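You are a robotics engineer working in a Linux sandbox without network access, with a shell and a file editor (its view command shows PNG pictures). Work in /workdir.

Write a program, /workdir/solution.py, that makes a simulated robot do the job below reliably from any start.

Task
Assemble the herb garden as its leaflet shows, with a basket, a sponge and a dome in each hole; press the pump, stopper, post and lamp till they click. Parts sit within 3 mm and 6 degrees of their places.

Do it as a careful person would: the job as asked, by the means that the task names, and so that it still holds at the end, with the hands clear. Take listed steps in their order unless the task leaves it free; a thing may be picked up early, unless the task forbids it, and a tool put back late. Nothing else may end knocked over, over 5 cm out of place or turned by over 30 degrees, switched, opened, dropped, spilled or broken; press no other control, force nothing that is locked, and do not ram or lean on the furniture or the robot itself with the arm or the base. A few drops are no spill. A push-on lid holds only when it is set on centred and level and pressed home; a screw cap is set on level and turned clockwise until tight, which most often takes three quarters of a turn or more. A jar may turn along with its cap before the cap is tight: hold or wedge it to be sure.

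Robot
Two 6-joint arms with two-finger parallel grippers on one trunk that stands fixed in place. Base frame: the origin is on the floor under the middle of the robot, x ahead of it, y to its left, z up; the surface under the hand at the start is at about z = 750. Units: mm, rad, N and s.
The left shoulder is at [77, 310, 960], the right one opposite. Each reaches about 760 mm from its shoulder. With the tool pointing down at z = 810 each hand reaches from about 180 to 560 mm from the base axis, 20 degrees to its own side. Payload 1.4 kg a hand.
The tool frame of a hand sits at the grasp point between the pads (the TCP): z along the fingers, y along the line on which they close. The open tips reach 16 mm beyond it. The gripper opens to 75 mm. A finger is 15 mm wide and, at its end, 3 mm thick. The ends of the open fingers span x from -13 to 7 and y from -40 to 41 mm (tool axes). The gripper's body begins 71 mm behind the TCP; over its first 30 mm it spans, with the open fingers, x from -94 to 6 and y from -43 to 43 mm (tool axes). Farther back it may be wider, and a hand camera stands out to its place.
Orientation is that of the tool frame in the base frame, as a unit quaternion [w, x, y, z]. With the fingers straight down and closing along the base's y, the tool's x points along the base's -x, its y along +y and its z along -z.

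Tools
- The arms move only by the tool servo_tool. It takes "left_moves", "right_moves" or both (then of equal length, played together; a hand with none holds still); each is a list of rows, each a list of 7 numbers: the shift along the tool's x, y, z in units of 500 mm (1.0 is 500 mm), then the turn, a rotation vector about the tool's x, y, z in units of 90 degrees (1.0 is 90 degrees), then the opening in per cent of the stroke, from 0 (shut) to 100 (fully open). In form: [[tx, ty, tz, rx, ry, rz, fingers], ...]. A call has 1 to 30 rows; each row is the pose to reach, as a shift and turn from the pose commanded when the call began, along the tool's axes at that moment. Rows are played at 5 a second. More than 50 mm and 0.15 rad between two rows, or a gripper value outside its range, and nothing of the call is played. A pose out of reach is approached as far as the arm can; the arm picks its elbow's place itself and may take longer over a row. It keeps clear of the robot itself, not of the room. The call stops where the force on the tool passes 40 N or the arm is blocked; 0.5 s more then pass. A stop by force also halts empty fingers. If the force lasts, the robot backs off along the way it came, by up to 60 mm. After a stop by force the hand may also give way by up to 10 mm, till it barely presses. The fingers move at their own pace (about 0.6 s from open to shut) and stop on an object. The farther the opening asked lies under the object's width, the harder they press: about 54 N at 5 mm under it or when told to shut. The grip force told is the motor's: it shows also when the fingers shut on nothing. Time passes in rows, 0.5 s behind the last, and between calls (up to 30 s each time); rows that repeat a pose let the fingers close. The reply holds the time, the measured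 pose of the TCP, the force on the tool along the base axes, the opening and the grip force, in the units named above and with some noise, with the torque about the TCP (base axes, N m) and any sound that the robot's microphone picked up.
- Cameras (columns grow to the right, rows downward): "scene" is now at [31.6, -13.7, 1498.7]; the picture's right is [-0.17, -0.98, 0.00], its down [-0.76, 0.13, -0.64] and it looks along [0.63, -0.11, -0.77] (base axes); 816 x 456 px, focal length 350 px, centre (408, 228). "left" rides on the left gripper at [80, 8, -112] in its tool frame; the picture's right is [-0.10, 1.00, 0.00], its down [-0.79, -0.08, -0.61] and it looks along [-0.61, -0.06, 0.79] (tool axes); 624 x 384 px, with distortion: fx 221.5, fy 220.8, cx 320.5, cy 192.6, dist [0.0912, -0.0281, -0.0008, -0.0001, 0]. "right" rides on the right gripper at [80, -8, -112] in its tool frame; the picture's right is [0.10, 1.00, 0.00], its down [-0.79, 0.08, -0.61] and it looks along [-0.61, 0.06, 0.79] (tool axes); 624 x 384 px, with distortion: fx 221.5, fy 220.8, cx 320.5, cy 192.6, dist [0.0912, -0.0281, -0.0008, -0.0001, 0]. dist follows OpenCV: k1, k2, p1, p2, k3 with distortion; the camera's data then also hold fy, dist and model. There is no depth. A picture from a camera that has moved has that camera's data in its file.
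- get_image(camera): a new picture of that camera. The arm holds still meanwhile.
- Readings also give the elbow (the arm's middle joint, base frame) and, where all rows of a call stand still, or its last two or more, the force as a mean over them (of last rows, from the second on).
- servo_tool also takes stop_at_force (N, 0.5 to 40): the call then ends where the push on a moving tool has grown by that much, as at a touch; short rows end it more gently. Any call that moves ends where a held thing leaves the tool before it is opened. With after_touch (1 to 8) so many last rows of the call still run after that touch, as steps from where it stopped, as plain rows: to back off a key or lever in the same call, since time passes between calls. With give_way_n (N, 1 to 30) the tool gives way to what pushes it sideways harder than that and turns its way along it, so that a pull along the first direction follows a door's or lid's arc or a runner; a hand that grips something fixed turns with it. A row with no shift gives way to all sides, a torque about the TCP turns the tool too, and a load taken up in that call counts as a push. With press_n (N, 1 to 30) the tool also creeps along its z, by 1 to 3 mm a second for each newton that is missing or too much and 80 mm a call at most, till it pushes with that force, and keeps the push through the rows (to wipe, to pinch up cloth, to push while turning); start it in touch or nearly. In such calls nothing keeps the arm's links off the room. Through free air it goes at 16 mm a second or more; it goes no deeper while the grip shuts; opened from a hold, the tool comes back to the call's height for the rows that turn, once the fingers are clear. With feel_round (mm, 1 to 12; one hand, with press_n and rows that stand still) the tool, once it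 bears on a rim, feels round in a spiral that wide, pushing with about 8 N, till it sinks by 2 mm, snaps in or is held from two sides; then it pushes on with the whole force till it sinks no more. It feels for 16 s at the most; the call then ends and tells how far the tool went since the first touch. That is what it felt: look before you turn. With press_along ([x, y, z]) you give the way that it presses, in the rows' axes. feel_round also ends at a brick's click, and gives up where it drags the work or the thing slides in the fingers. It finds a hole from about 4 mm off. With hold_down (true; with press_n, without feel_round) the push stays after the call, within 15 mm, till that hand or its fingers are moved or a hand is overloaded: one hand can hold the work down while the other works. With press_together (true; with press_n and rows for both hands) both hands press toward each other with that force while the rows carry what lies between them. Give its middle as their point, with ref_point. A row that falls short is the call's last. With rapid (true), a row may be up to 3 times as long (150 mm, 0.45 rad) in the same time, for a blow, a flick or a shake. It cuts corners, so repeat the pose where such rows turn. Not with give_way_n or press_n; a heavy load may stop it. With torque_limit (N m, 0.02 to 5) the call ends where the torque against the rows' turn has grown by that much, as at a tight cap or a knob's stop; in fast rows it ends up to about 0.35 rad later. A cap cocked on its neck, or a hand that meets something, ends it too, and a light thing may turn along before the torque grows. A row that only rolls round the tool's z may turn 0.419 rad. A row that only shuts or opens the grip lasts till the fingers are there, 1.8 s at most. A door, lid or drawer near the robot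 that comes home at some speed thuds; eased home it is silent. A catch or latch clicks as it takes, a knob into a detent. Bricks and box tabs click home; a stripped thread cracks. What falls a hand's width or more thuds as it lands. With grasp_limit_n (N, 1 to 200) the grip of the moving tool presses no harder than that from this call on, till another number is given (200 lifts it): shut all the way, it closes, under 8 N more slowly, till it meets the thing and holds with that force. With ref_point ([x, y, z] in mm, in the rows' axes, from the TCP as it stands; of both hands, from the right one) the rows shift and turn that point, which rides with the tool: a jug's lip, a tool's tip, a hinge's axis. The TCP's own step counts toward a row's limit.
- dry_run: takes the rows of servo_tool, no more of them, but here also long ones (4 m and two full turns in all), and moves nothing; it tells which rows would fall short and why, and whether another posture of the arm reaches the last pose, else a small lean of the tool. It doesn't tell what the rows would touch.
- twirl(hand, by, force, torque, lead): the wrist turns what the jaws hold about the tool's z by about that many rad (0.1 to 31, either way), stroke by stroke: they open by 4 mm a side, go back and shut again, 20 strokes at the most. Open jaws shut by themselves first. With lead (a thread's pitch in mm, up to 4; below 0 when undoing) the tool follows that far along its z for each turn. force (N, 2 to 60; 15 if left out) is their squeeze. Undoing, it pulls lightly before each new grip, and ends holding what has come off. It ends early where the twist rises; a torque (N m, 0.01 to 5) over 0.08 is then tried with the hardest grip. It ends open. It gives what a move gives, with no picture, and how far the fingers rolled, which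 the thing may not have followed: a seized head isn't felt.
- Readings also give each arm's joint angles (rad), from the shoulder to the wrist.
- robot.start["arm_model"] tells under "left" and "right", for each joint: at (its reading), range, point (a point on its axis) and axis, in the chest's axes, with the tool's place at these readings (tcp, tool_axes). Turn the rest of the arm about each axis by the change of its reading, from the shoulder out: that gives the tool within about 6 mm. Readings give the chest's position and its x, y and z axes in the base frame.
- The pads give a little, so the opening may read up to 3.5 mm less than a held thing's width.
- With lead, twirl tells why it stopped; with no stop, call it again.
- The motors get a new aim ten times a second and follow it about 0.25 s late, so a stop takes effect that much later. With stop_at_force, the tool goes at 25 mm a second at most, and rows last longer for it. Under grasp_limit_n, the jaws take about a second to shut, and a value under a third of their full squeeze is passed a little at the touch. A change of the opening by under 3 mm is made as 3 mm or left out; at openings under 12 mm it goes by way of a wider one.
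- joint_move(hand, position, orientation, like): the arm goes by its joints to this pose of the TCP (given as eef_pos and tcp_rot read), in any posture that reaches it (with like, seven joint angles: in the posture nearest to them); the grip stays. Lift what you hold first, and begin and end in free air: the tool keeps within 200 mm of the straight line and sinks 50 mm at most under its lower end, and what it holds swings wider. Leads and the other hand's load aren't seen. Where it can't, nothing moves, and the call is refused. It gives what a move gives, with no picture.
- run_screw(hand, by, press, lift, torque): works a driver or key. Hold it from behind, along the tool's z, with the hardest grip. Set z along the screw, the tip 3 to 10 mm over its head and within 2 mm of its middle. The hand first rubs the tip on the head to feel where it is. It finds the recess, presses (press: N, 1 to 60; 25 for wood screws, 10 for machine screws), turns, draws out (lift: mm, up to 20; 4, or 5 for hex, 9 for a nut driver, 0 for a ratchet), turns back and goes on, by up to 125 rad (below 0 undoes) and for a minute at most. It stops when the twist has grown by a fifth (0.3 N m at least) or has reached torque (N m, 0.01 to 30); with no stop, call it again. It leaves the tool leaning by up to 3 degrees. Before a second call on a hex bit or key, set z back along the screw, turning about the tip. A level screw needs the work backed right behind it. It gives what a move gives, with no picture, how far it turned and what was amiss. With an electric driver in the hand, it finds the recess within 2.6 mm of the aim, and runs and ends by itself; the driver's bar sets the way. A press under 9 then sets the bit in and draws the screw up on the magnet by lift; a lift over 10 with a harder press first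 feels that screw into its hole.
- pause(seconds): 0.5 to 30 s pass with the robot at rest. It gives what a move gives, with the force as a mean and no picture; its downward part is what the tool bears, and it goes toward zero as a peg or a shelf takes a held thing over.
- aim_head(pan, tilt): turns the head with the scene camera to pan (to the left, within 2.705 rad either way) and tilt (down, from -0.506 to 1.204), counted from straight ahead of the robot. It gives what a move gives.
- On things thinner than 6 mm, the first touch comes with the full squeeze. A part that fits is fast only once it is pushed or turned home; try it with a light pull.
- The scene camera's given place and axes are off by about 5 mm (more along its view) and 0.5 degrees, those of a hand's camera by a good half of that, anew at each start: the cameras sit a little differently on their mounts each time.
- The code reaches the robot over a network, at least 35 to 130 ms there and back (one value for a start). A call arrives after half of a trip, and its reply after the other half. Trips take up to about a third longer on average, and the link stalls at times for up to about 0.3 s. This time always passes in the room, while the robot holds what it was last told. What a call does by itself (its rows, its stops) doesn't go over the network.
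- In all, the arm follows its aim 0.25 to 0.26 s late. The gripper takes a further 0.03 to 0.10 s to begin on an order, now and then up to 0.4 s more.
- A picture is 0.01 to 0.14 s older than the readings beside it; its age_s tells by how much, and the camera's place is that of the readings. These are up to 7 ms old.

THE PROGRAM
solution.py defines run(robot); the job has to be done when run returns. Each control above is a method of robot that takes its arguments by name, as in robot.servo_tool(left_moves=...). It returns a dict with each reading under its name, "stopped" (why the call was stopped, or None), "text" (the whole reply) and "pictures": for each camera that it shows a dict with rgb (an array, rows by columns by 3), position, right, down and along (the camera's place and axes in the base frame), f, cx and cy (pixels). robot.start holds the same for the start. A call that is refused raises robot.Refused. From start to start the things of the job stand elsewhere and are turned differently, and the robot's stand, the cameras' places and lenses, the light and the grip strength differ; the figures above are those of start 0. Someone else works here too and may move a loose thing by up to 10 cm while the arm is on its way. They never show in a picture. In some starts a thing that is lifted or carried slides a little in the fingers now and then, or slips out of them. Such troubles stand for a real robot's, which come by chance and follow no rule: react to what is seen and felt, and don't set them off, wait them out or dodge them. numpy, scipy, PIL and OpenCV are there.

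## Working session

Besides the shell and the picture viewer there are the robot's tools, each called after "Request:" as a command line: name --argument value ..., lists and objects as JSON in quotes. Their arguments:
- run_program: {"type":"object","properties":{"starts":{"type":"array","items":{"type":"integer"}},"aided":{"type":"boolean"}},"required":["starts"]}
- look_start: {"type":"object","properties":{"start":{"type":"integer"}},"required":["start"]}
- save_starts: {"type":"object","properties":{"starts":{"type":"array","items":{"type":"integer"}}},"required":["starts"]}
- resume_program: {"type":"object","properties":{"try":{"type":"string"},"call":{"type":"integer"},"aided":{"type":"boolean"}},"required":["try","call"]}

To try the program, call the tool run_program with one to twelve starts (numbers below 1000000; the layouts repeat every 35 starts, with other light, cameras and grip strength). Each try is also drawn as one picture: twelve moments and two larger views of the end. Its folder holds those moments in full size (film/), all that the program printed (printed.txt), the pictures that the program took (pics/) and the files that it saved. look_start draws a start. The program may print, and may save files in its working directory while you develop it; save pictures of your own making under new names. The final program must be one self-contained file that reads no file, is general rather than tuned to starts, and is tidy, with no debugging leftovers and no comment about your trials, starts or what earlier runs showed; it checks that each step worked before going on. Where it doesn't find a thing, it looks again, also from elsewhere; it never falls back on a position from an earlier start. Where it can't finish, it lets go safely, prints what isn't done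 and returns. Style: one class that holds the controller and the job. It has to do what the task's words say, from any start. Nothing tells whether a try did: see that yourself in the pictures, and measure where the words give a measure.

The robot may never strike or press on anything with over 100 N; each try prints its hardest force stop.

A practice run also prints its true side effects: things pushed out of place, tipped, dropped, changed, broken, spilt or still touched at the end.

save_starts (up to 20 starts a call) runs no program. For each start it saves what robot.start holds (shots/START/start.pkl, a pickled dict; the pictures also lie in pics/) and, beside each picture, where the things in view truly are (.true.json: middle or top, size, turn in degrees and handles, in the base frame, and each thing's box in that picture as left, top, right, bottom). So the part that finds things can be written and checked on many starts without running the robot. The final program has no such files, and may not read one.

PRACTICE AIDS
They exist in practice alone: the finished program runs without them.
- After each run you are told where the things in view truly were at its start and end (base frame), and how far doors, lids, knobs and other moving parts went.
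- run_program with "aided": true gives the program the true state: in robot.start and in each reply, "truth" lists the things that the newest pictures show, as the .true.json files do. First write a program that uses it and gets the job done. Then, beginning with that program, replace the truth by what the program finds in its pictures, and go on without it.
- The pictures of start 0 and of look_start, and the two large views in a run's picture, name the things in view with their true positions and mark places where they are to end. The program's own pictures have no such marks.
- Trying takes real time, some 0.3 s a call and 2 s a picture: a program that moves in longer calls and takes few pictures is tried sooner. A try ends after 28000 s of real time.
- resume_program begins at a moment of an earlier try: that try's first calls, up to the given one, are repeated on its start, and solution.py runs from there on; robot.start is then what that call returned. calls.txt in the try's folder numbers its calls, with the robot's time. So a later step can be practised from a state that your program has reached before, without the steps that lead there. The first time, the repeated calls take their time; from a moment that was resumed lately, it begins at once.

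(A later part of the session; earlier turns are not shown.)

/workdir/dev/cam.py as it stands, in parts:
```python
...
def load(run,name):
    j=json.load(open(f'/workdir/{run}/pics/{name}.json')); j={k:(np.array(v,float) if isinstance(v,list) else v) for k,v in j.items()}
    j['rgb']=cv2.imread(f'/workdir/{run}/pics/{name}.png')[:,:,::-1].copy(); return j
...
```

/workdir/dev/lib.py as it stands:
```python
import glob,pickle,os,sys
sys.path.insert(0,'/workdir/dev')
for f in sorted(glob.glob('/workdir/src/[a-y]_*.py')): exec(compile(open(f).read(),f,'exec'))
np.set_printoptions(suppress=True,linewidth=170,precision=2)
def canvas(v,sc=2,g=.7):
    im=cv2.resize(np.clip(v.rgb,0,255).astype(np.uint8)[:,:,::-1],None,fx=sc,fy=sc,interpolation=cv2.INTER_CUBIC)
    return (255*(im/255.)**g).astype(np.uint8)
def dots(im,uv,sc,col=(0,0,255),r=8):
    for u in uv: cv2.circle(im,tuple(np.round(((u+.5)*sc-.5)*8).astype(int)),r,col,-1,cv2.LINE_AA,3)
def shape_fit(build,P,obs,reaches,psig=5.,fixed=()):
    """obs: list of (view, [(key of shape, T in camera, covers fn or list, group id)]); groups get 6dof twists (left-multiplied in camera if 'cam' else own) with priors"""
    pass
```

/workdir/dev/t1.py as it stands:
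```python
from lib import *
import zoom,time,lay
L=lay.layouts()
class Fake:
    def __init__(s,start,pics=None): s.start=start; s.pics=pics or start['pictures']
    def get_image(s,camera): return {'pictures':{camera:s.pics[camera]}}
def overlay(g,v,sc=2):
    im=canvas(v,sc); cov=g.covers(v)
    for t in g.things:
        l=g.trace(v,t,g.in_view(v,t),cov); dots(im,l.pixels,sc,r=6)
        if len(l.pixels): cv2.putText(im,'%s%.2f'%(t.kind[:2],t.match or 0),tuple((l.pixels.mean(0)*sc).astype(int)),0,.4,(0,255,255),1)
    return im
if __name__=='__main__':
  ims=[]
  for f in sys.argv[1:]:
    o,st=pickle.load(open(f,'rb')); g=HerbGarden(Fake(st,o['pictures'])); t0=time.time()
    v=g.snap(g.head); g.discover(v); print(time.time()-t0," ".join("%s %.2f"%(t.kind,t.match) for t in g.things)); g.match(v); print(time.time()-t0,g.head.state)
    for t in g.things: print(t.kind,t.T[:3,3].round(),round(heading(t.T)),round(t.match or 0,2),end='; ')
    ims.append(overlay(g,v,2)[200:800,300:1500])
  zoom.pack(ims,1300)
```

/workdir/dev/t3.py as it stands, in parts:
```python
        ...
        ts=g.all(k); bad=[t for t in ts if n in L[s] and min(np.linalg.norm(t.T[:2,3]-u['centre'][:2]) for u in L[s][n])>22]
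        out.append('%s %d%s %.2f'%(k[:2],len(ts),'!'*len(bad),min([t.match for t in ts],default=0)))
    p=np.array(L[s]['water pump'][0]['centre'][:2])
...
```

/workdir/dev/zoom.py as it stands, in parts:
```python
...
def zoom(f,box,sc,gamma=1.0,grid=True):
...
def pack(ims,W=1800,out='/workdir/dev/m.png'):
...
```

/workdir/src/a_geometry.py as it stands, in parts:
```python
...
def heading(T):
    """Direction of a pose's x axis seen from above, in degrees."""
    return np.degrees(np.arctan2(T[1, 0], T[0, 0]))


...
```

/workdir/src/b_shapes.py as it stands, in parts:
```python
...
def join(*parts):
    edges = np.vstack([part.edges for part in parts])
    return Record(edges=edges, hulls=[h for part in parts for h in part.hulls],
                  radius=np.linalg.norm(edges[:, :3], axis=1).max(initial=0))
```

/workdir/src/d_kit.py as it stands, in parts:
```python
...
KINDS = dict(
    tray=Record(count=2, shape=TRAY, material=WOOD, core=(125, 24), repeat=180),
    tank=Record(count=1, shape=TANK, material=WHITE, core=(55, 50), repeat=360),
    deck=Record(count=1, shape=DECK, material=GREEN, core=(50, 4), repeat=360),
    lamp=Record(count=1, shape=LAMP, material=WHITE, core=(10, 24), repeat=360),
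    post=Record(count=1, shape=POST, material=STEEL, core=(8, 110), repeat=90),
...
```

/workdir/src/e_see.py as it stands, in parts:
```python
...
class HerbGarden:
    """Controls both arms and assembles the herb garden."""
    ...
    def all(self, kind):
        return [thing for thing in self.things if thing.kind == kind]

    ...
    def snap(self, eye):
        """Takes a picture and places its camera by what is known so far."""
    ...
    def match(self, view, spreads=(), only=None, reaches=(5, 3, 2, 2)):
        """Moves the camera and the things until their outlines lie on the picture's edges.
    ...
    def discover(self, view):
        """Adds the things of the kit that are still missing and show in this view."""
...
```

Request:
run_program --starts '[1,7,27,3,12,23]' --aided true

```text
start 1: the program ran to its end; ended at 32 s after 12 calls; force stops 0; side effects: none; picture: runs/010_start1/film.png
truly, at the start (base frame, mm): garden tank middle [527.0, -197.0, 798.0], turned -79.0 degrees; planting deck middle [398.0, -495.0, 787.0], turned -90.0 degrees; net basket middle [574.0, 217.0, 798.0], turned -87.0 degrees; seed sponge middle [502.0, 213.0, 802.0], turned -87.0 degrees; sprouting dome middle [426.0, 212.0, 792.0], turned -87.0 degrees; net basket middle [577.0, 146.0, 798.0], turned -87.0 degrees; seed sponge middle [505.0, 143.0, 802.0], turned -87.0 degrees; sprouting dome middle [429.0, 139.0, 792.0], turned -87.0 degrees; net basket middle [581.0, 75.0, 798.0], turned -87.0 degrees; seed sponge middle [509.0, 72.0, 802.0], turned -87.0 degrees; sprouting dome middle [433.0, 67.0, 792.0], turned -87.0 degrees; net basket middle [585.0, 4.0, 798.0], turned -87.0 degrees; seed sponge middle [513.0, 1.0, 802.0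], turned -87.0 degrees; sprouting dome middle [437.0, -5.0, 792.0], turned -87.0 degrees; water pump middle [353.0, 29.0, 795.0], turned -87.0 degrees; filler stopper middle [347.0, 139.0, 784.0], turned -87.0 degrees
truly, at the end (base frame, mm): garden tank middle [527.0, -197.0, 798.0], turned -79.0 degrees; planting deck middle [398.0, -495.0, 787.0], turned -90.0 degrees; net basket middle [574.0, 217.0, 798.0], turned -87.0 degrees; seed sponge middle [502.0, 213.0, 802.0], turned -87.0 degrees; sprouting dome middle [426.0, 212.0, 792.0], turned -87.0 degrees; net basket middle [577.0, 146.0, 798.0], turned -87.0 degrees; seed sponge middle [505.0, 143.0, 802.0], turned -87.0 degrees; sprouting dome middle [429.0, 139.0, 792.0], turned -87.0 degrees; net basket middle [581.0, 75.0, 798.0], turned -87.0 degrees; seed sponge middle [509.0, 72.0, 802.0], turned -87.0 degrees; sprouting dome middle [433.0, 67.0, 792.0], turned -87.0 degrees; net basket middle [585.0, 4.0, 798.0], turned -87.0 degrees; seed sponge middle [513.0, 1.0, 802.0], turned -87.0 degrees; sprouting dome middle [437.0, -5.0, 792.0], turned -87.0 degrees; water pump middle [353.0, 29.0, 795.0], turned -87.0 degrees; filler stopper middle [347.0, 139.0, 784.0], turned -87.0 degrees
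True [ 0.676 -0.051 -0.285 -0.001  0.003 -0.002]
True [-1.227e+00 -8.760e-01 -3.960e-01  1.000e-03 -2.000e-03  5.000e-03]
True [-0.578 -0.111  0.155 -0.003  0.001  0.001]
True [-0.097  0.7    0.026  0.001  0.001 -0.004]

start 7: the program ran to its end; ended at 32 s after 12 calls; force stops 0; side effects: none; picture: runs/010_start7/film.png
truly, at the start (base frame, mm): garden tank middle [467.0, -43.0, 798.0], turned -56.0 degrees; planting deck middle [348.0, -345.0, 787.0], turned -90.0 degrees; net basket middle [550.0, 371.0, 798.0], turned -90.0 degrees; seed sponge middle [478.0, 371.0, 802.0], turned -90.0 degrees; sprouting dome middle [402.0, 374.0, 792.0], turned -90.0 degrees; net basket middle [550.0, 300.0, 798.0], turned -90.0 degrees; seed sponge middle [478.0, 300.0, 802.0], turned -90.0 degrees; sprouting dome middle [402.0, 301.0, 792.0], turned -90.0 degrees; net basket middle [550.0, 229.0, 798.0], turned -90.0 degrees; seed sponge middle [478.0, 229.0, 802.0], turned -90.0 degrees; sprouting dome middle [402.0, 229.0, 792.0], turned -90.0 degrees; net basket middle [550.0, 158.0, 798.0], turned -90.0 degrees; seed sponge middle [478.0, 158.0, 802.0], turned -90.0 degrees; sprouting dome middle [402.0, 156.0, 792.0], turned -90.0 degrees; water pump middle [320.0, 195.0, 795.0], turned -90.0 degrees; filler stopper middle [320.0, 305.0, 784.0], turned -90.0 degrees
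truly, at the end (base frame, mm): garden tank middle [467.0, -43.0, 798.0], turned -56.0 degrees; planting deck middle [348.0, -345.0, 787.0], turned -90.0 degrees; net basket middle [550.0, 371.0, 798.0], turned -90.0 degrees; seed sponge middle [478.0, 371.0, 802.0], turned -90.0 degrees; sprouting dome middle [402.0, 374.0, 792.0], turned -90.0 degrees; net basket middle [550.0, 300.0, 798.0], turned -90.0 degrees; seed sponge middle [478.0, 300.0, 802.0], turned -90.0 degrees; sprouting dome middle [402.0, 301.0, 792.0], turned -90.0 degrees; net basket middle [550.0, 229.0, 798.0], turned -90.0 degrees; seed sponge middle [478.0, 229.0, 802.0], turned -90.0 degrees; sprouting dome middle [402.0, 229.0, 792.0], turned -90.0 degrees; net basket middle [550.0, 158.0, 798.0], turned -90.0 degrees; seed sponge middle [478.0, 158.0, 802.0], turned -90.0 degrees; sprouting dome middle [402.0, 156.0, 792.0], turned -90.0 degrees; water pump middle [320.0, 195.0, 795.0], turned -90.0 degrees; filler stopper middle [320.0, 305.0, 784.0], turned -90.0 degrees
True [ 0.047  0.282 -0.22  -0.002  0.001 -0.004]
True [ 0.397 -0.906  0.825  0.001  0.002  0.   ]
True [-1.50e-02  5.10e-02  1.66e+00  2.00e-03  1.00e-03  4.00e-03]
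True [-0.219  0.7   -0.045 -0.003  0.001 -0.004]

start 27: the program ran to its end; ended at 31 s after 12 calls; force stops 0; side effects: none; picture: runs/010_start27/film.png
truly, at the start (base frame, mm): garden tank middle [370.0, -188.0, 798.0], turned 32.0 degrees; planting deck middle [248.0, -495.0, 787.0], turned -90.0 degrees; net basket middle [450.0, 221.0, 798.0], turned -90.0 degrees; seed sponge middle [378.0, 221.0, 802.0], turned -90.0 degrees; sprouting dome middle [302.0, 224.0, 792.0], turned -90.0 degrees; net basket middle [450.0, 150.0, 798.0], turned -90.0 degrees; seed sponge middle [378.0, 150.0, 802.0], turned -90.0 degrees; sprouting dome middle [302.0, 151.0, 792.0], turned -90.0 degrees; net basket middle [450.0, 79.0, 798.0], turned -90.0 degrees; seed sponge middle [378.0, 79.0, 802.0], turned -90.0 degrees; sprouting dome middle [302.0, 79.0, 792.0], turned -90.0 degrees; net basket middle [450.0, 8.0, 798.0], turned -90.0 degrees; seed sponge middle [378.0, 8.0, 802.0], turned -90.0 degrees; sprouting dome middle [302.0, 6.0, 792.0], turned -90.0 degrees; water pump middle [220.0, 45.0, 795.0], turned -90.0 degrees; filler stopper middle [220.0, 155.0, 784.0], turned -90.0 degrees
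truly, at the end (base frame, mm): garden tank middle [370.0, -188.0, 798.0], turned 32.0 degrees; planting deck middle [248.0, -495.0, 787.0], turned -90.0 degrees; net basket middle [450.0, 221.0, 798.0], turned -90.0 degrees; seed sponge middle [378.0, 221.0, 802.0], turned -90.0 degrees; sprouting dome middle [302.0, 224.0, 792.0], turned -90.0 degrees; net basket middle [450.0, 150.0, 798.0], turned -90.0 degrees; seed sponge middle [378.0, 150.0, 802.0], turned -90.0 degrees; sprouting dome middle [302.0, 151.0, 792.0], turned -90.0 degrees; net basket middle [450.0, 79.0, 798.0], turned -90.0 degrees; seed sponge middle [378.0, 79.0, 802.0], turned -90.0 degrees; sprouting dome middle [302.0, 79.0, 792.0], turned -90.0 degrees; net basket middle [450.0, 8.0, 798.0], turned -90.0 degrees; seed sponge middle [378.0, 8.0, 802.0], turned -90.0 degrees; sprouting dome middle [302.0, 6.0, 792.0], turned -90.0 degrees; water pump middle [220.0, 45.0, 795.0], turned -90.0 degrees; filler stopper middle [220.0, 155.0, 784.0], turned -90.0 degrees
True [ 0.176  0.06   0.16   0.001 -0.001  0.002]
True [ 2.411e+00 -4.940e-01  2.860e-01  0.000e+00  6.000e-03  1.000e-03]
True [0.283 0.154 1.684 0.    0.005 0.   ]
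True [-0.271  0.7   -0.238 -0.003 -0.001 -0.004]

start 3: the program ran to its end; ended at 31 s after 12 calls; force stops 0; side effects: none; picture: runs/010_start3/film.png
truly, at the start (base frame, mm): garden tank middle [509.0, -51.0, 798.0], turned -90.0 degrees; planting deck middle [398.0, -345.0, 787.0], turned -90.0 degrees; net basket middle [600.0, 371.0, 798.0], turned -90.0 degrees; seed sponge middle [528.0, 371.0, 802.0], turned -90.0 degrees; sprouting dome middle [452.0, 373.0, 792.0], turned -90.0 degrees; net basket middle [600.0, 300.0, 798.0], turned -90.0 degrees; seed sponge middle [528.0, 300.0, 802.0], turned -90.0 degrees; sprouting dome middle [452.0, 301.0, 792.0], turned -90.0 degrees; net basket middle [600.0, 229.0, 798.0], turned -90.0 degrees; seed sponge middle [528.0, 229.0, 802.0], turned -90.0 degrees; sprouting dome middle [452.0, 229.0, 792.0], turned -90.0 degrees; net basket middle [600.0, 158.0, 798.0], turned -90.0 degrees; seed sponge middle [528.0, 158.0, 802.0], turned -90.0 degrees; sprouting dome middle [452.0, 156.0, 792.0], turned -90.0 degrees; water pump middle [370.0, 195.0, 795.0], turned -90.0 degrees; filler stopper middle [370.0, 305.0, 784.0], turned -90.0 degrees
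truly, at the end (base frame, mm): garden tank middle [509.0, -51.0, 798.0], turned -90.0 degrees; planting deck middle [398.0, -345.0, 787.0], turned -90.0 degrees; net basket middle [600.0, 371.0, 798.0], turned -90.0 degrees; seed sponge middle [528.0, 371.0, 802.0], turned -90.0 degrees; sprouting dome middle [452.0, 373.0, 792.0], turned -90.0 degrees; net basket middle [600.0, 300.0, 798.0], turned -90.0 degrees; seed sponge middle [528.0, 300.0, 802.0], turned -90.0 degrees; sprouting dome middle [452.0, 301.0, 792.0], turned -90.0 degrees; net basket middle [600.0, 229.0, 798.0], turned -90.0 degrees; seed sponge middle [528.0, 229.0, 802.0], turned -90.0 degrees; sprouting dome middle [452.0, 229.0, 792.0], turned -90.0 degrees; net basket middle [600.0, 158.0, 798.0], turned -90.0 degrees; seed sponge middle [528.0, 158.0, 802.0], turned -90.0 degrees; sprouting dome middle [452.0, 156.0, 792.0], turned -90.0 degrees; water pump middle [370.0, 195.0, 795.0], turned -90.0 degrees; filler stopper middle [370.0, 305.0, 784.0], turned -90.0 degrees
True [ 1.035e+00  3.840e-01  3.300e-02 -1.000e-03  1.000e-03 -2.000e-03]
True [ 1.385 -1.32   0.975  0.004  0.005  0.   ]
True [ 1.469e+00 -1.255e+00 -3.940e-01  1.000e-03  3.000e-03  2.000e-03]
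True [ 8.140e-01  2.100e+00  2.266e+00 -2.000e-03  5.000e-03  0.000e+00]

start 12: the program ran to its end; ended at 31 s after 12 calls; force stops 0; side effects: none; picture: runs/010_start12/film.png
truly, at the start (base frame, mm): garden tank middle [505.0, -220.0, 798.0], turned 86.0 degrees; planting deck middle [348.0, -545.0, 787.0], turned -90.0 degrees; net basket middle [550.0, 171.0, 798.0], turned -90.0 degrees; seed sponge middle [478.0, 171.0, 802.0], turned -90.0 degrees; sprouting dome middle [402.0, 173.0, 792.0], turned -90.0 degrees; net basket middle [550.0, 100.0, 798.0], turned -90.0 degrees; seed sponge middle [478.0, 100.0, 802.0], turned -90.0 degrees; sprouting dome middle [402.0, 101.0, 792.0], turned -90.0 degrees; net basket middle [550.0, 29.0, 798.0], turned -90.0 degrees; seed sponge middle [478.0, 29.0, 802.0], turned -90.0 degrees; sprouting dome middle [402.0, 29.0, 792.0], turned -90.0 degrees; net basket middle [550.0, -42.0, 798.0], turned -90.0 degrees; seed sponge middle [478.0, -42.0, 802.0], turned -90.0 degrees; sprouting dome middle [402.0, -44.0, 792.0], turned -90.0 degrees; water pump middle [320.0, -5.0, 795.0], turned -90.0 degrees; filler stopper middle [320.0, 105.0, 784.0], turned -90.0 degrees
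truly, at the end (base frame, mm): garden tank middle [505.0, -220.0, 798.0], turned 86.0 degrees; planting deck middle [348.0, -545.0, 787.0], turned -90.0 degrees; net basket middle [550.0, 171.0, 798.0], turned -90.0 degrees; seed sponge middle [478.0, 171.0, 802.0], turned -90.0 degrees; sprouting dome middle [402.0, 173.0, 792.0], turned -90.0 degrees; net basket middle [550.0, 100.0, 798.0], turned -90.0 degrees; seed sponge middle [478.0, 100.0, 802.0], turned -90.0 degrees; sprouting dome middle [402.0, 101.0, 792.0], turned -90.0 degrees; net basket middle [550.0, 29.0, 798.0], turned -90.0 degrees; seed sponge middle [478.0, 29.0, 802.0], turned -90.0 degrees; sprouting dome middle [402.0, 29.0, 792.0], turned -90.0 degrees; net basket middle [550.0, -42.0, 798.0], turned -90.0 degrees; seed sponge middle [478.0, -42.0, 802.0], turned -90.0 degrees; sprouting dome middle [402.0, -44.0, 792.0], turned -90.0 degrees; water pump middle [320.0, -5.0, 795.0], turned -90.0 degrees; filler stopper middle [320.0, 105.0, 784.0], turned -90.0 degrees
True [ 1.244 -0.274  1.737 -0.002  0.008  0.002]
True [ 0.875 -0.277 -0.131 -0.001  0.002 -0.003]
True [ 0.631 -0.401  0.97   0.001  0.001 -0.002]
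True [ 6.600e-02  1.100e+00  1.018e+00 -2.000e-03  1.000e-03  0.000e+00]

start 23: the program ran to its end; ended at 31 s after 12 calls; force stops 0; side effects: none; picture: runs/010_start23/film.png
truly, at the start (base frame, mm): garden tank middle [410.0, -127.0, 798.0], turned -12.0 degrees; planting deck middle [284.0, -398.0, 787.0], turned -90.0 degrees; net basket middle [500.0, 321.0, 798.0], turned -90.0 degrees; seed sponge middle [428.0, 321.0, 802.0], turned -90.0 degrees; sprouting dome middle [352.0, 324.0, 792.0], turned -90.0 degrees; net basket middle [500.0, 250.0, 798.0], turned -90.0 degrees; seed sponge middle [428.0, 250.0, 802.0], turned -90.0 degrees; sprouting dome middle [352.0, 251.0, 792.0], turned -90.0 degrees; net basket middle [500.0, 179.0, 798.0], turned -90.0 degrees; seed sponge middle [428.0, 179.0, 802.0], turned -90.0 degrees; sprouting dome middle [352.0, 179.0, 792.0], turned -90.0 degrees; net basket middle [500.0, 108.0, 798.0], turned -90.0 degrees; seed sponge middle [428.0, 108.0, 802.0], turned -90.0 degrees; sprouting dome middle [352.0, 106.0, 792.0], turned -90.0 degrees; water pump middle [270.0, 145.0, 795.0], turned -90.0 degrees; filler stopper middle [270.0, 255.0, 784.0], turned -90.0 degrees
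truly, at the end (base frame, mm): garden tank middle [410.0, -127.0, 798.0], turned -12.0 degrees; planting deck middle [284.0, -398.0, 787.0], turned -90.0 degrees; net basket middle [500.0, 321.0, 798.0], turned -90.0 degrees; seed sponge middle [428.0, 321.0, 802.0], turned -90.0 degrees; sprouting dome middle [352.0, 324.0, 792.0], turned -90.0 degrees; net basket middle [500.0, 250.0, 798.0], turned -90.0 degrees; seed sponge middle [428.0, 250.0, 802.0], turned -90.0 degrees; sprouting dome middle [352.0, 251.0, 792.0], turned -90.0 degrees; net basket middle [500.0, 179.0, 798.0], turned -90.0 degrees; seed sponge middle [428.0, 179.0, 802.0], turned -90.0 degrees; sprouting dome middle [352.0, 179.0, 792.0], turned -90.0 degrees; net basket middle [500.0, 108.0, 798.0], turned -90.0 degrees; seed sponge middle [428.0, 108.0, 802.0], turned -90.0 degrees; sprouting dome middle [352.0, 106.0, 792.0], turned -90.0 degrees; water pump middle [270.0, 145.0, 795.0], turned -90.0 degrees; filler stopper middle [270.0, 255.0, 784.0], turned -90.0 degrees
True [-0.21  -0.307  0.47  -0.001  0.001  0.004]
True [ 1.295e+00 -2.040e-01  3.780e-01  1.000e-03  4.000e-03 -6.000e-03]
True [ 0.295  0.478  0.542  0.001  0.001 -0.002]
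True [-0.038  0.9    0.631 -0.003  0.003 -0.004]
```

```bash
cd /workdir/dev; cat > t4.py <<'E'
from t1 import *
NM={'pump':'water pump','stopper':'filler stopper','basket':'net basket','sponge':'seed sponge','dome':'sprouting dome','deck':'planting deck'}
def replay(run,show=None,verbose=True):
    start,log=pickle.load(open(f'/workdir/runs/{run}/log.pkl','rb')); s=int(run.split('start')[1])%35
    r=Fake(start); g=HerbGarden(r); V=[]
    for n,k,o in log:
        if n!='get_image': g.reading=o; continue
        r.pics=o['pictures']; eye={'scene':g.head,'left':g.left,'right':g.right}[k['camera']]; t0=time.time()
        v=g.snap(eye)
        if eye is g.head:
            g.discover(v); out=[]
            for kk in KINDS:
                ts=g.all(kk); nn=NM.get(kk); bad=[t for t in ts if nn in L[s] and min(np.linalg.norm(t.T[:2,3]-u['centre'][:2]) for u in L[s][nn])>22]
                out.append('%s %d%s %.2f'%(kk[:2],len(ts),'!'*len(bad),min([t.match for t in ts],default=0)))
            if verbose: print(run,*out,[round(heading(t.T)) for t in g.all('tray')+g.all('tank')],L[s]['garden tank'][0]['yaw'])
        g.match(v); V.append(v)
        if verbose: print('  ',eye.name,'%.1f'%(time.time()-t0),(1000*eye.state[:6]).round() if eye.sign else '',eye.state[6:9].round(1),(1000*eye.state[9:]).round(),' '.join('%s%02d'%(t.kind[:2],100*t.match) for t in g.things if t.match is not None))
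        if show is not None: show.append(overlay(g,v,1.5) if eye.sign else overlay(g,v,1.5)[108:,150:1086])
    return g,V
if __name__=='__main__':
    ims=[]
    for run in sys.argv[1:]: replay(run,ims)
    zoom.pack(ims[:6],1900)
E
python3 t4.py 010_start1 010_start7 010_start27 010_start3 010_start12 010_start23
```

```text
Traceback (most recent call last):
  File "/workdir/dev/t4.py", line 1, in <module>
    from t1 import *
  File "/workdir/dev/t1.py", line 1, in <module>
    from lib import *
  File "/workdir/dev/lib.py", line 3, in <module>
    for f in sorted(glob.glob('/workdir/src/[a-y]_*.py')): exec(compile(open(f).read(),f,'exec'))
                                                                ~~~~~~~^^^^^^^^^^^^^^^^^^^^^^^^^
  File "/workdir/src/f_move.py", line 3
    def send(self, arm, joints, grip=None, **options):
IndentationError: unexpected indent
```

View /workdir/dev/m.png

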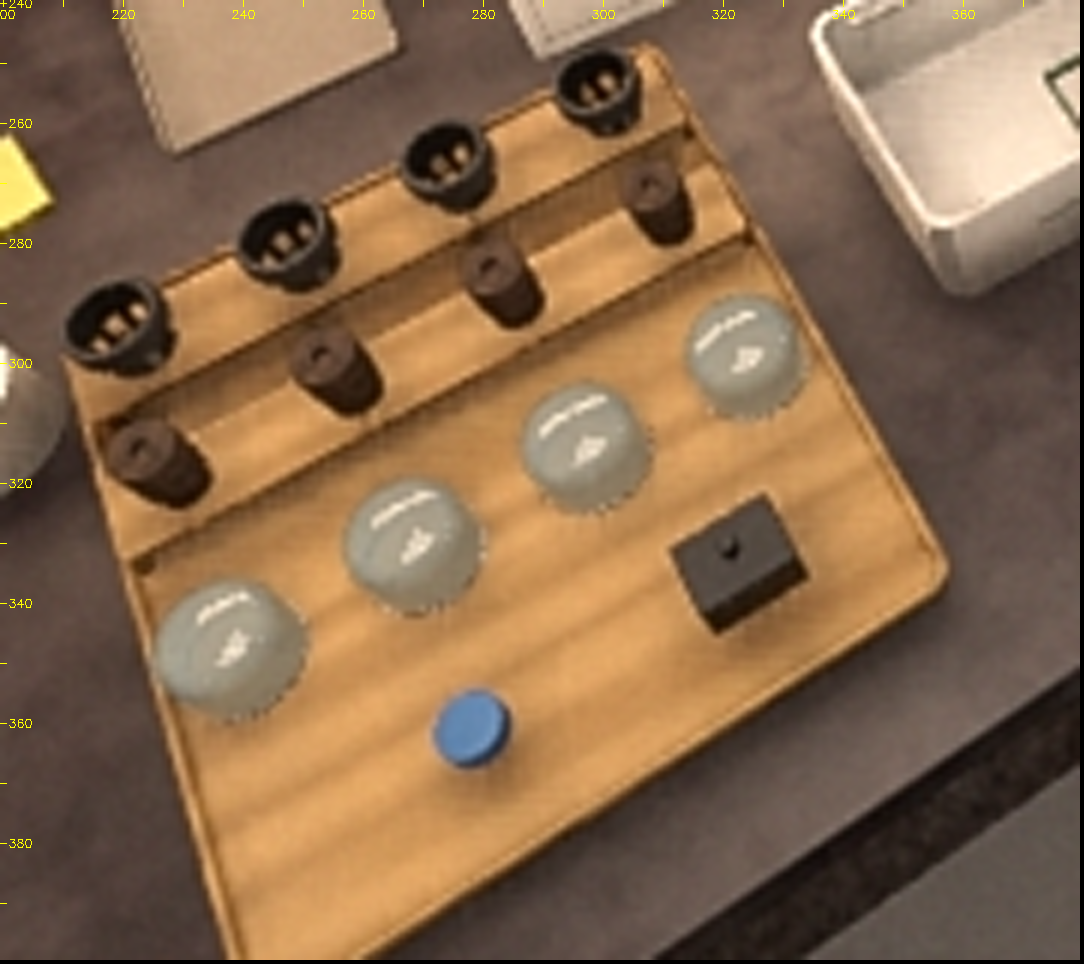

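```bash
cd /workdir/dev; python3 - <<'E'
s=open('lib.py').read()
s=s.replace("for f in sorted(glob.glob('/workdir/src/[a-y]_*.py')): exec(compile(open(f).read(),f,'exec'))","_src=''.join(open(f).read() for f in sorted(glob.glob('/workdir/src/[a-y]_*.py'))); _f='/tmp/all%d.py'%(os.getpid()%50); open(_f,'w').write(_src); exec(compile(_src,_f,'exec'))")
s=s.replace("import glob,pickle,os,sys","import glob,pickle,os,sys\nos.environ['OPENBLAS_NUM_THREADS']='1'")
s=s[:s.index('def shape_fit')]
open('lib.py','w').write(s)
E
python3 t4.py 010_start1 010_start7 010_start27 010_start3 010_start12 010_start23
```

```text
010_start1 tr 2 0.67 ta 1 0.64 de 1 0.95 la 1 0.76 po 1 0.65 st 1 0.86 pu 1! 0.54 do 4 0.77 ba 3 0.52 sp 4 0.57 [90, 93, -80] -79.0
   scene 6.8  [] [] tr89 tr79 ta73 de97 la80 po67 st95 pu68 do83 do75 do84 do79 ba75 ba72 ba71 sp86 sp83 sp84 sp80
   left 0.5 [  2. -10.   2.  -8.  28.  17.] [-3.4 -1.  -0.2] [ 0. -0.  0. -0.  1.  0.] tr78 tr86 ta58 de94 la76 po74 st93 pu37 do83 do69 do77 do51 ba61 ba62 sp75 sp76 sp78 sp81
   left 0.2 [ 7. -7.  2. -9. 30. 22.] [-2.6  0.7  0. ] [ 0.  2.  0. -1.  1.  1.] tr80 tr85 ta60 de90 la71 pu10 do61 do42 ba58 ba59 ba61 sp72 sp72 sp73 sp76
   right 0.4 [ 21. -43.  19. -63.   7.  -2.] [-11.5  -1.   -1.7] [ 0. -1.  0. -1.  0. -0.] tr86 tr88 ta60 de99 la77 po71 st79 pu27 do68 do75 do71 do70 ba55 ba61 sp74 sp77 sp70 sp70
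   right 0.1 [-10. -22.   2. -65.  -1. -29.] [-19.8   7.   -1.1] [-1.  2.  2. -2.  3.  0.] tr91 ta26 de95 la74 po82 ba36
010_start7 tr 2 0.62 ta 1 0.66 de 1 0.93 la 1 0.79 po 1 0.74 st 1 0.92 pu 1 0.52 do 4 0.84 ba 4 0.65 sp 4 0.64 [90, 0, -56] -56.0
   scene 9.1  [] [] tr89 tr57 ta72 de91 la80 po73 st97 pu65 do78 do78 do73 do71 ba67 ba70 ba72 ba69 sp83 sp80 sp82 sp76
   left 0.5 [-6.  7.  2. 13. 37.  8.] [ 0.6 -1.5  0.2] [-0.  0.  0.  0.  1.  0.] tr21 tr14 ta17 de32 la24 po16 st20 pu36 do62 do80 do55 do80 ba53 ba39 ba56 sp66 sp68 sp68 sp74
   left 0.2 [-39.   4.   5.  17.  32. -24.] [  1.6 -10.   -0. ] [-2.  1.  0.  0.  2. -2.] tr05 tr27 ta12 de15 la13 pu39 do52 do62 do61 ba65 ba50 ba42 ba52 sp63 sp65 sp64 sp60
   right 0.4 [ 19.  15. -21.  42.  40. -48.] [8.2 6.2 1.4] [ 0.  0. -0.  1.  1. -1.] tr84 tr65 ta64 la68 po22 st78 pu78 do67 do59 do52 do61 ba47 sp85 sp94 sp60
   right 0.1 [ 16.  -0.  -1.  35.  34. -53.] [9.9 9.6 0.5] [ 1.  1.  1. -3. -5. -2.] tr93 ta48 de94 la76 po73 ba59
010_start27 tr 2 0.64 ta 1 0.65 de 1 0.96 la 1 0.80 po 1 0.69 st 1 0.91 pu 1! 0.52 do 4 0.81 ba 4! 0.43 sp 4 0.63 [90, 90, 32] 32.0
   scene 10.1  [] [] tr69 tr78 ta69 de96 la83 po67 st96 pu53 do84 do82 do82 do72 ba77 ba75 ba72 ba28 sp87 sp92 sp86 sp88
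   left 0.6 [-22. -36.  17. -47.  -1.  57.] [-7.6  1.9 -1.3] [-0. -0.  0. -1. -0.  1.] tr79 tr75 ta58 de92 la75 po41 st85 pu00 do57 do61 do67 do61 ba60 ba63 ba69 sp72 sp79 sp75 sp63
   left 0.2 [  3. -16.   7. -53.   7.  80.] [-7.3  9.3 -0.1] [ 2. -0.  2. -0. -0.  1.] tr49 tr83 ta57 de89 la72 po63 pu14 do60 do56 do40 ba63 ba63 ba61 sp71 sp76 sp49 sp73
   right 0.4 [ -1.  40. -27.  30.  34.   2.] [6.2 6.4 1.2] [-0.  1. -0.  1.  1.  0.] tr52 tr82 ta60 de99 la72 po21 st79 do70 do62 do58 do53 ba55 sp55 sp74 sp75
   right 0.2 [13. 11. -3. 46. 33. 12.] [14.6  8.1  1.6] [ 1.  0.  1.  7. -3. -2.] tr55 ta66 de58 la73 po16 ba53 ba01
010_start3 tr 2 0.63 ta 1 0.60 de 1 0.93 la 1 0.77 po 1 0.70 st 1 0.87 pu 1 0.53 do 4 0.81 ba 4 0.55 sp 4 0.55 [90, 90, -91] -90.0
   scene 8.6  [] [] tr83 tr88 ta73 de94 la78 po73 st92 pu70 do80 do77 do73 do70 ba63 ba62 ba63 ba60 sp82 sp74 sp78 sp77
   left 0.5 [  7.  -0. -24.  -0.  18. -41.] [4.5 2.9 0.4] [ 0. -0. -0. -0.  0. -1.] tr76 tr76 ta56 de92 la69 st95 pu55 do79 do73 do62 do63 ba62 ba52 ba67 sp77 sp75 sp76 sp67
   left 0.2 [  4.   7. -29.  -0.  18. -45.] [3.5 1.9 0.4] [ 0.  2. -0. -1.  1. -1.] tr87 tr82 ta57 de88 la59 pu28 do52 do47 ba63 ba67 ba57 ba56 sp75 sp75 sp70 sp71
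   right 0.4 [-25.   5. -13.  28. -10.  29.] [5.8 4.9 1. ] [-0.  0. -0.  1. -0.  1.] tr87 tr86 ta61 de98 la28 po14 st79 pu54 do67 do67 do79 do79 ba46 ba26 ba56 sp66 sp81 sp75
   right 0.2 [ -3.  21. -43.  46.  -9.  50.] [ 8.8 -4.1  1.6] [ 1. -2. -2.  5. -2.  1.] tr87 ta55 de50 la67 po53 ba58
010_start12 tr 2 0.67 ta 1 0.61 de 1 0.95 la 1 0.79 po 1 0.77 st 1 0.88 pu 1! 0.56 do 4 0.83 ba 3 0.63 sp 4 0.64 [90, 90, 86] 86.0
   scene 8.4  [] [] tr91 tr91 ta66 de97 la83 po79 st94 pu59 do85 do84 do79 do80 ba72 ba72 ba69 sp88 sp86 sp87 sp84
   left 0.6 [  5.  14. -17.  31.  29.  -9.] [ 4.9 -5.3  0.9] [ 0.  0. -0.  1.  1. -0.] tr78 tr79 ta44 de93 la74 po75 st44 pu21 do69 do80 do56 do65 ba65 ba64 ba72 sp74 sp59 sp75 sp75
   left 0.2 [ -3.   8.  -9.  28.  27. -17.] [ 4.7 -8.4  0.8] [-1.  1. -0. -0.  0. -1.] tr86 tr84 ta44 de90 la69 po47 pu24 do54 do65 do49 ba58 ba57 ba57 sp73 sp72 sp69 sp69
   right 0.5 [ -0.  -2.  -5.   1.  17. -17.] [ 0.7 -1.6  0.1] [-0. -0. -0.  0.  0. -0.] tr97 tr64 ta61 la79 po28 st74 do65 do70 do72 do70 ba50 ba32 sp66 sp52 sp64
   right 0.2 [  9.   4. -10.   4.  11. -11.] [ 0.2 -4.6  0. ] [ 1.  1.  0.  2. -7. -1.] tr93 ta48 de96 la73 po61 ba71
010_start23 tr 2 0.64 ta 1 0.62 de 1 0.95 la 1 0.79 po 1 0.69 st 1 0.90 pu 1 0.53 do 4 0.83 ba 4 0.57 sp 4 0.56 [90, 90, -12] -12.0
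   scene 7.9  [] [] tr89 tr90 ta72 de97 la77 po70 st94 pu70 do80 do79 do72 do76 ba70 ba65 ba67 ba66 sp82 sp79 sp82 sp72
   left 0.5 [  3.   1. -10.   8.  -6.  -1.] [ 1.2 -0.4  0.4] [ 0.  0. -0.  0. -0. -0.] tr81 tr79 ta44 de93 la77 po69 st91 pu49 do80 do75 do70 do63 ba57 ba60 ba67 sp70 sp57 sp64 sp72
   left 0.2 [ -6.   4. -10.   5.  -7. -10.] [-0.4 -1.9  0.9] [-0. -1.  1.  0.  1. -1.] tr89 tr84 ta47 de79 la63 po49 pu21 do88 do52 do44 ba60 ba63 ba58 ba58 sp69 sp71 sp75 sp71
   right 0.4 [-14.  16. -11.  38.  36. -14.] [5. 2. 1.] [-0.  0. -0.  1.  1. -0.] tr87 tr57 ta70 la75 po71 st77 pu53 do61 do62 do71 do67 ba71 sp79 sp76 sp78
   right 0.1 [ -0.  28. -25.  42.  27.  -5.] [ 5.6 -3.3  1.1] [  1.   0.  -0.  -0. -11.  -2.] tr79 tr95 ta44 de88 la74 po67 ba23
```

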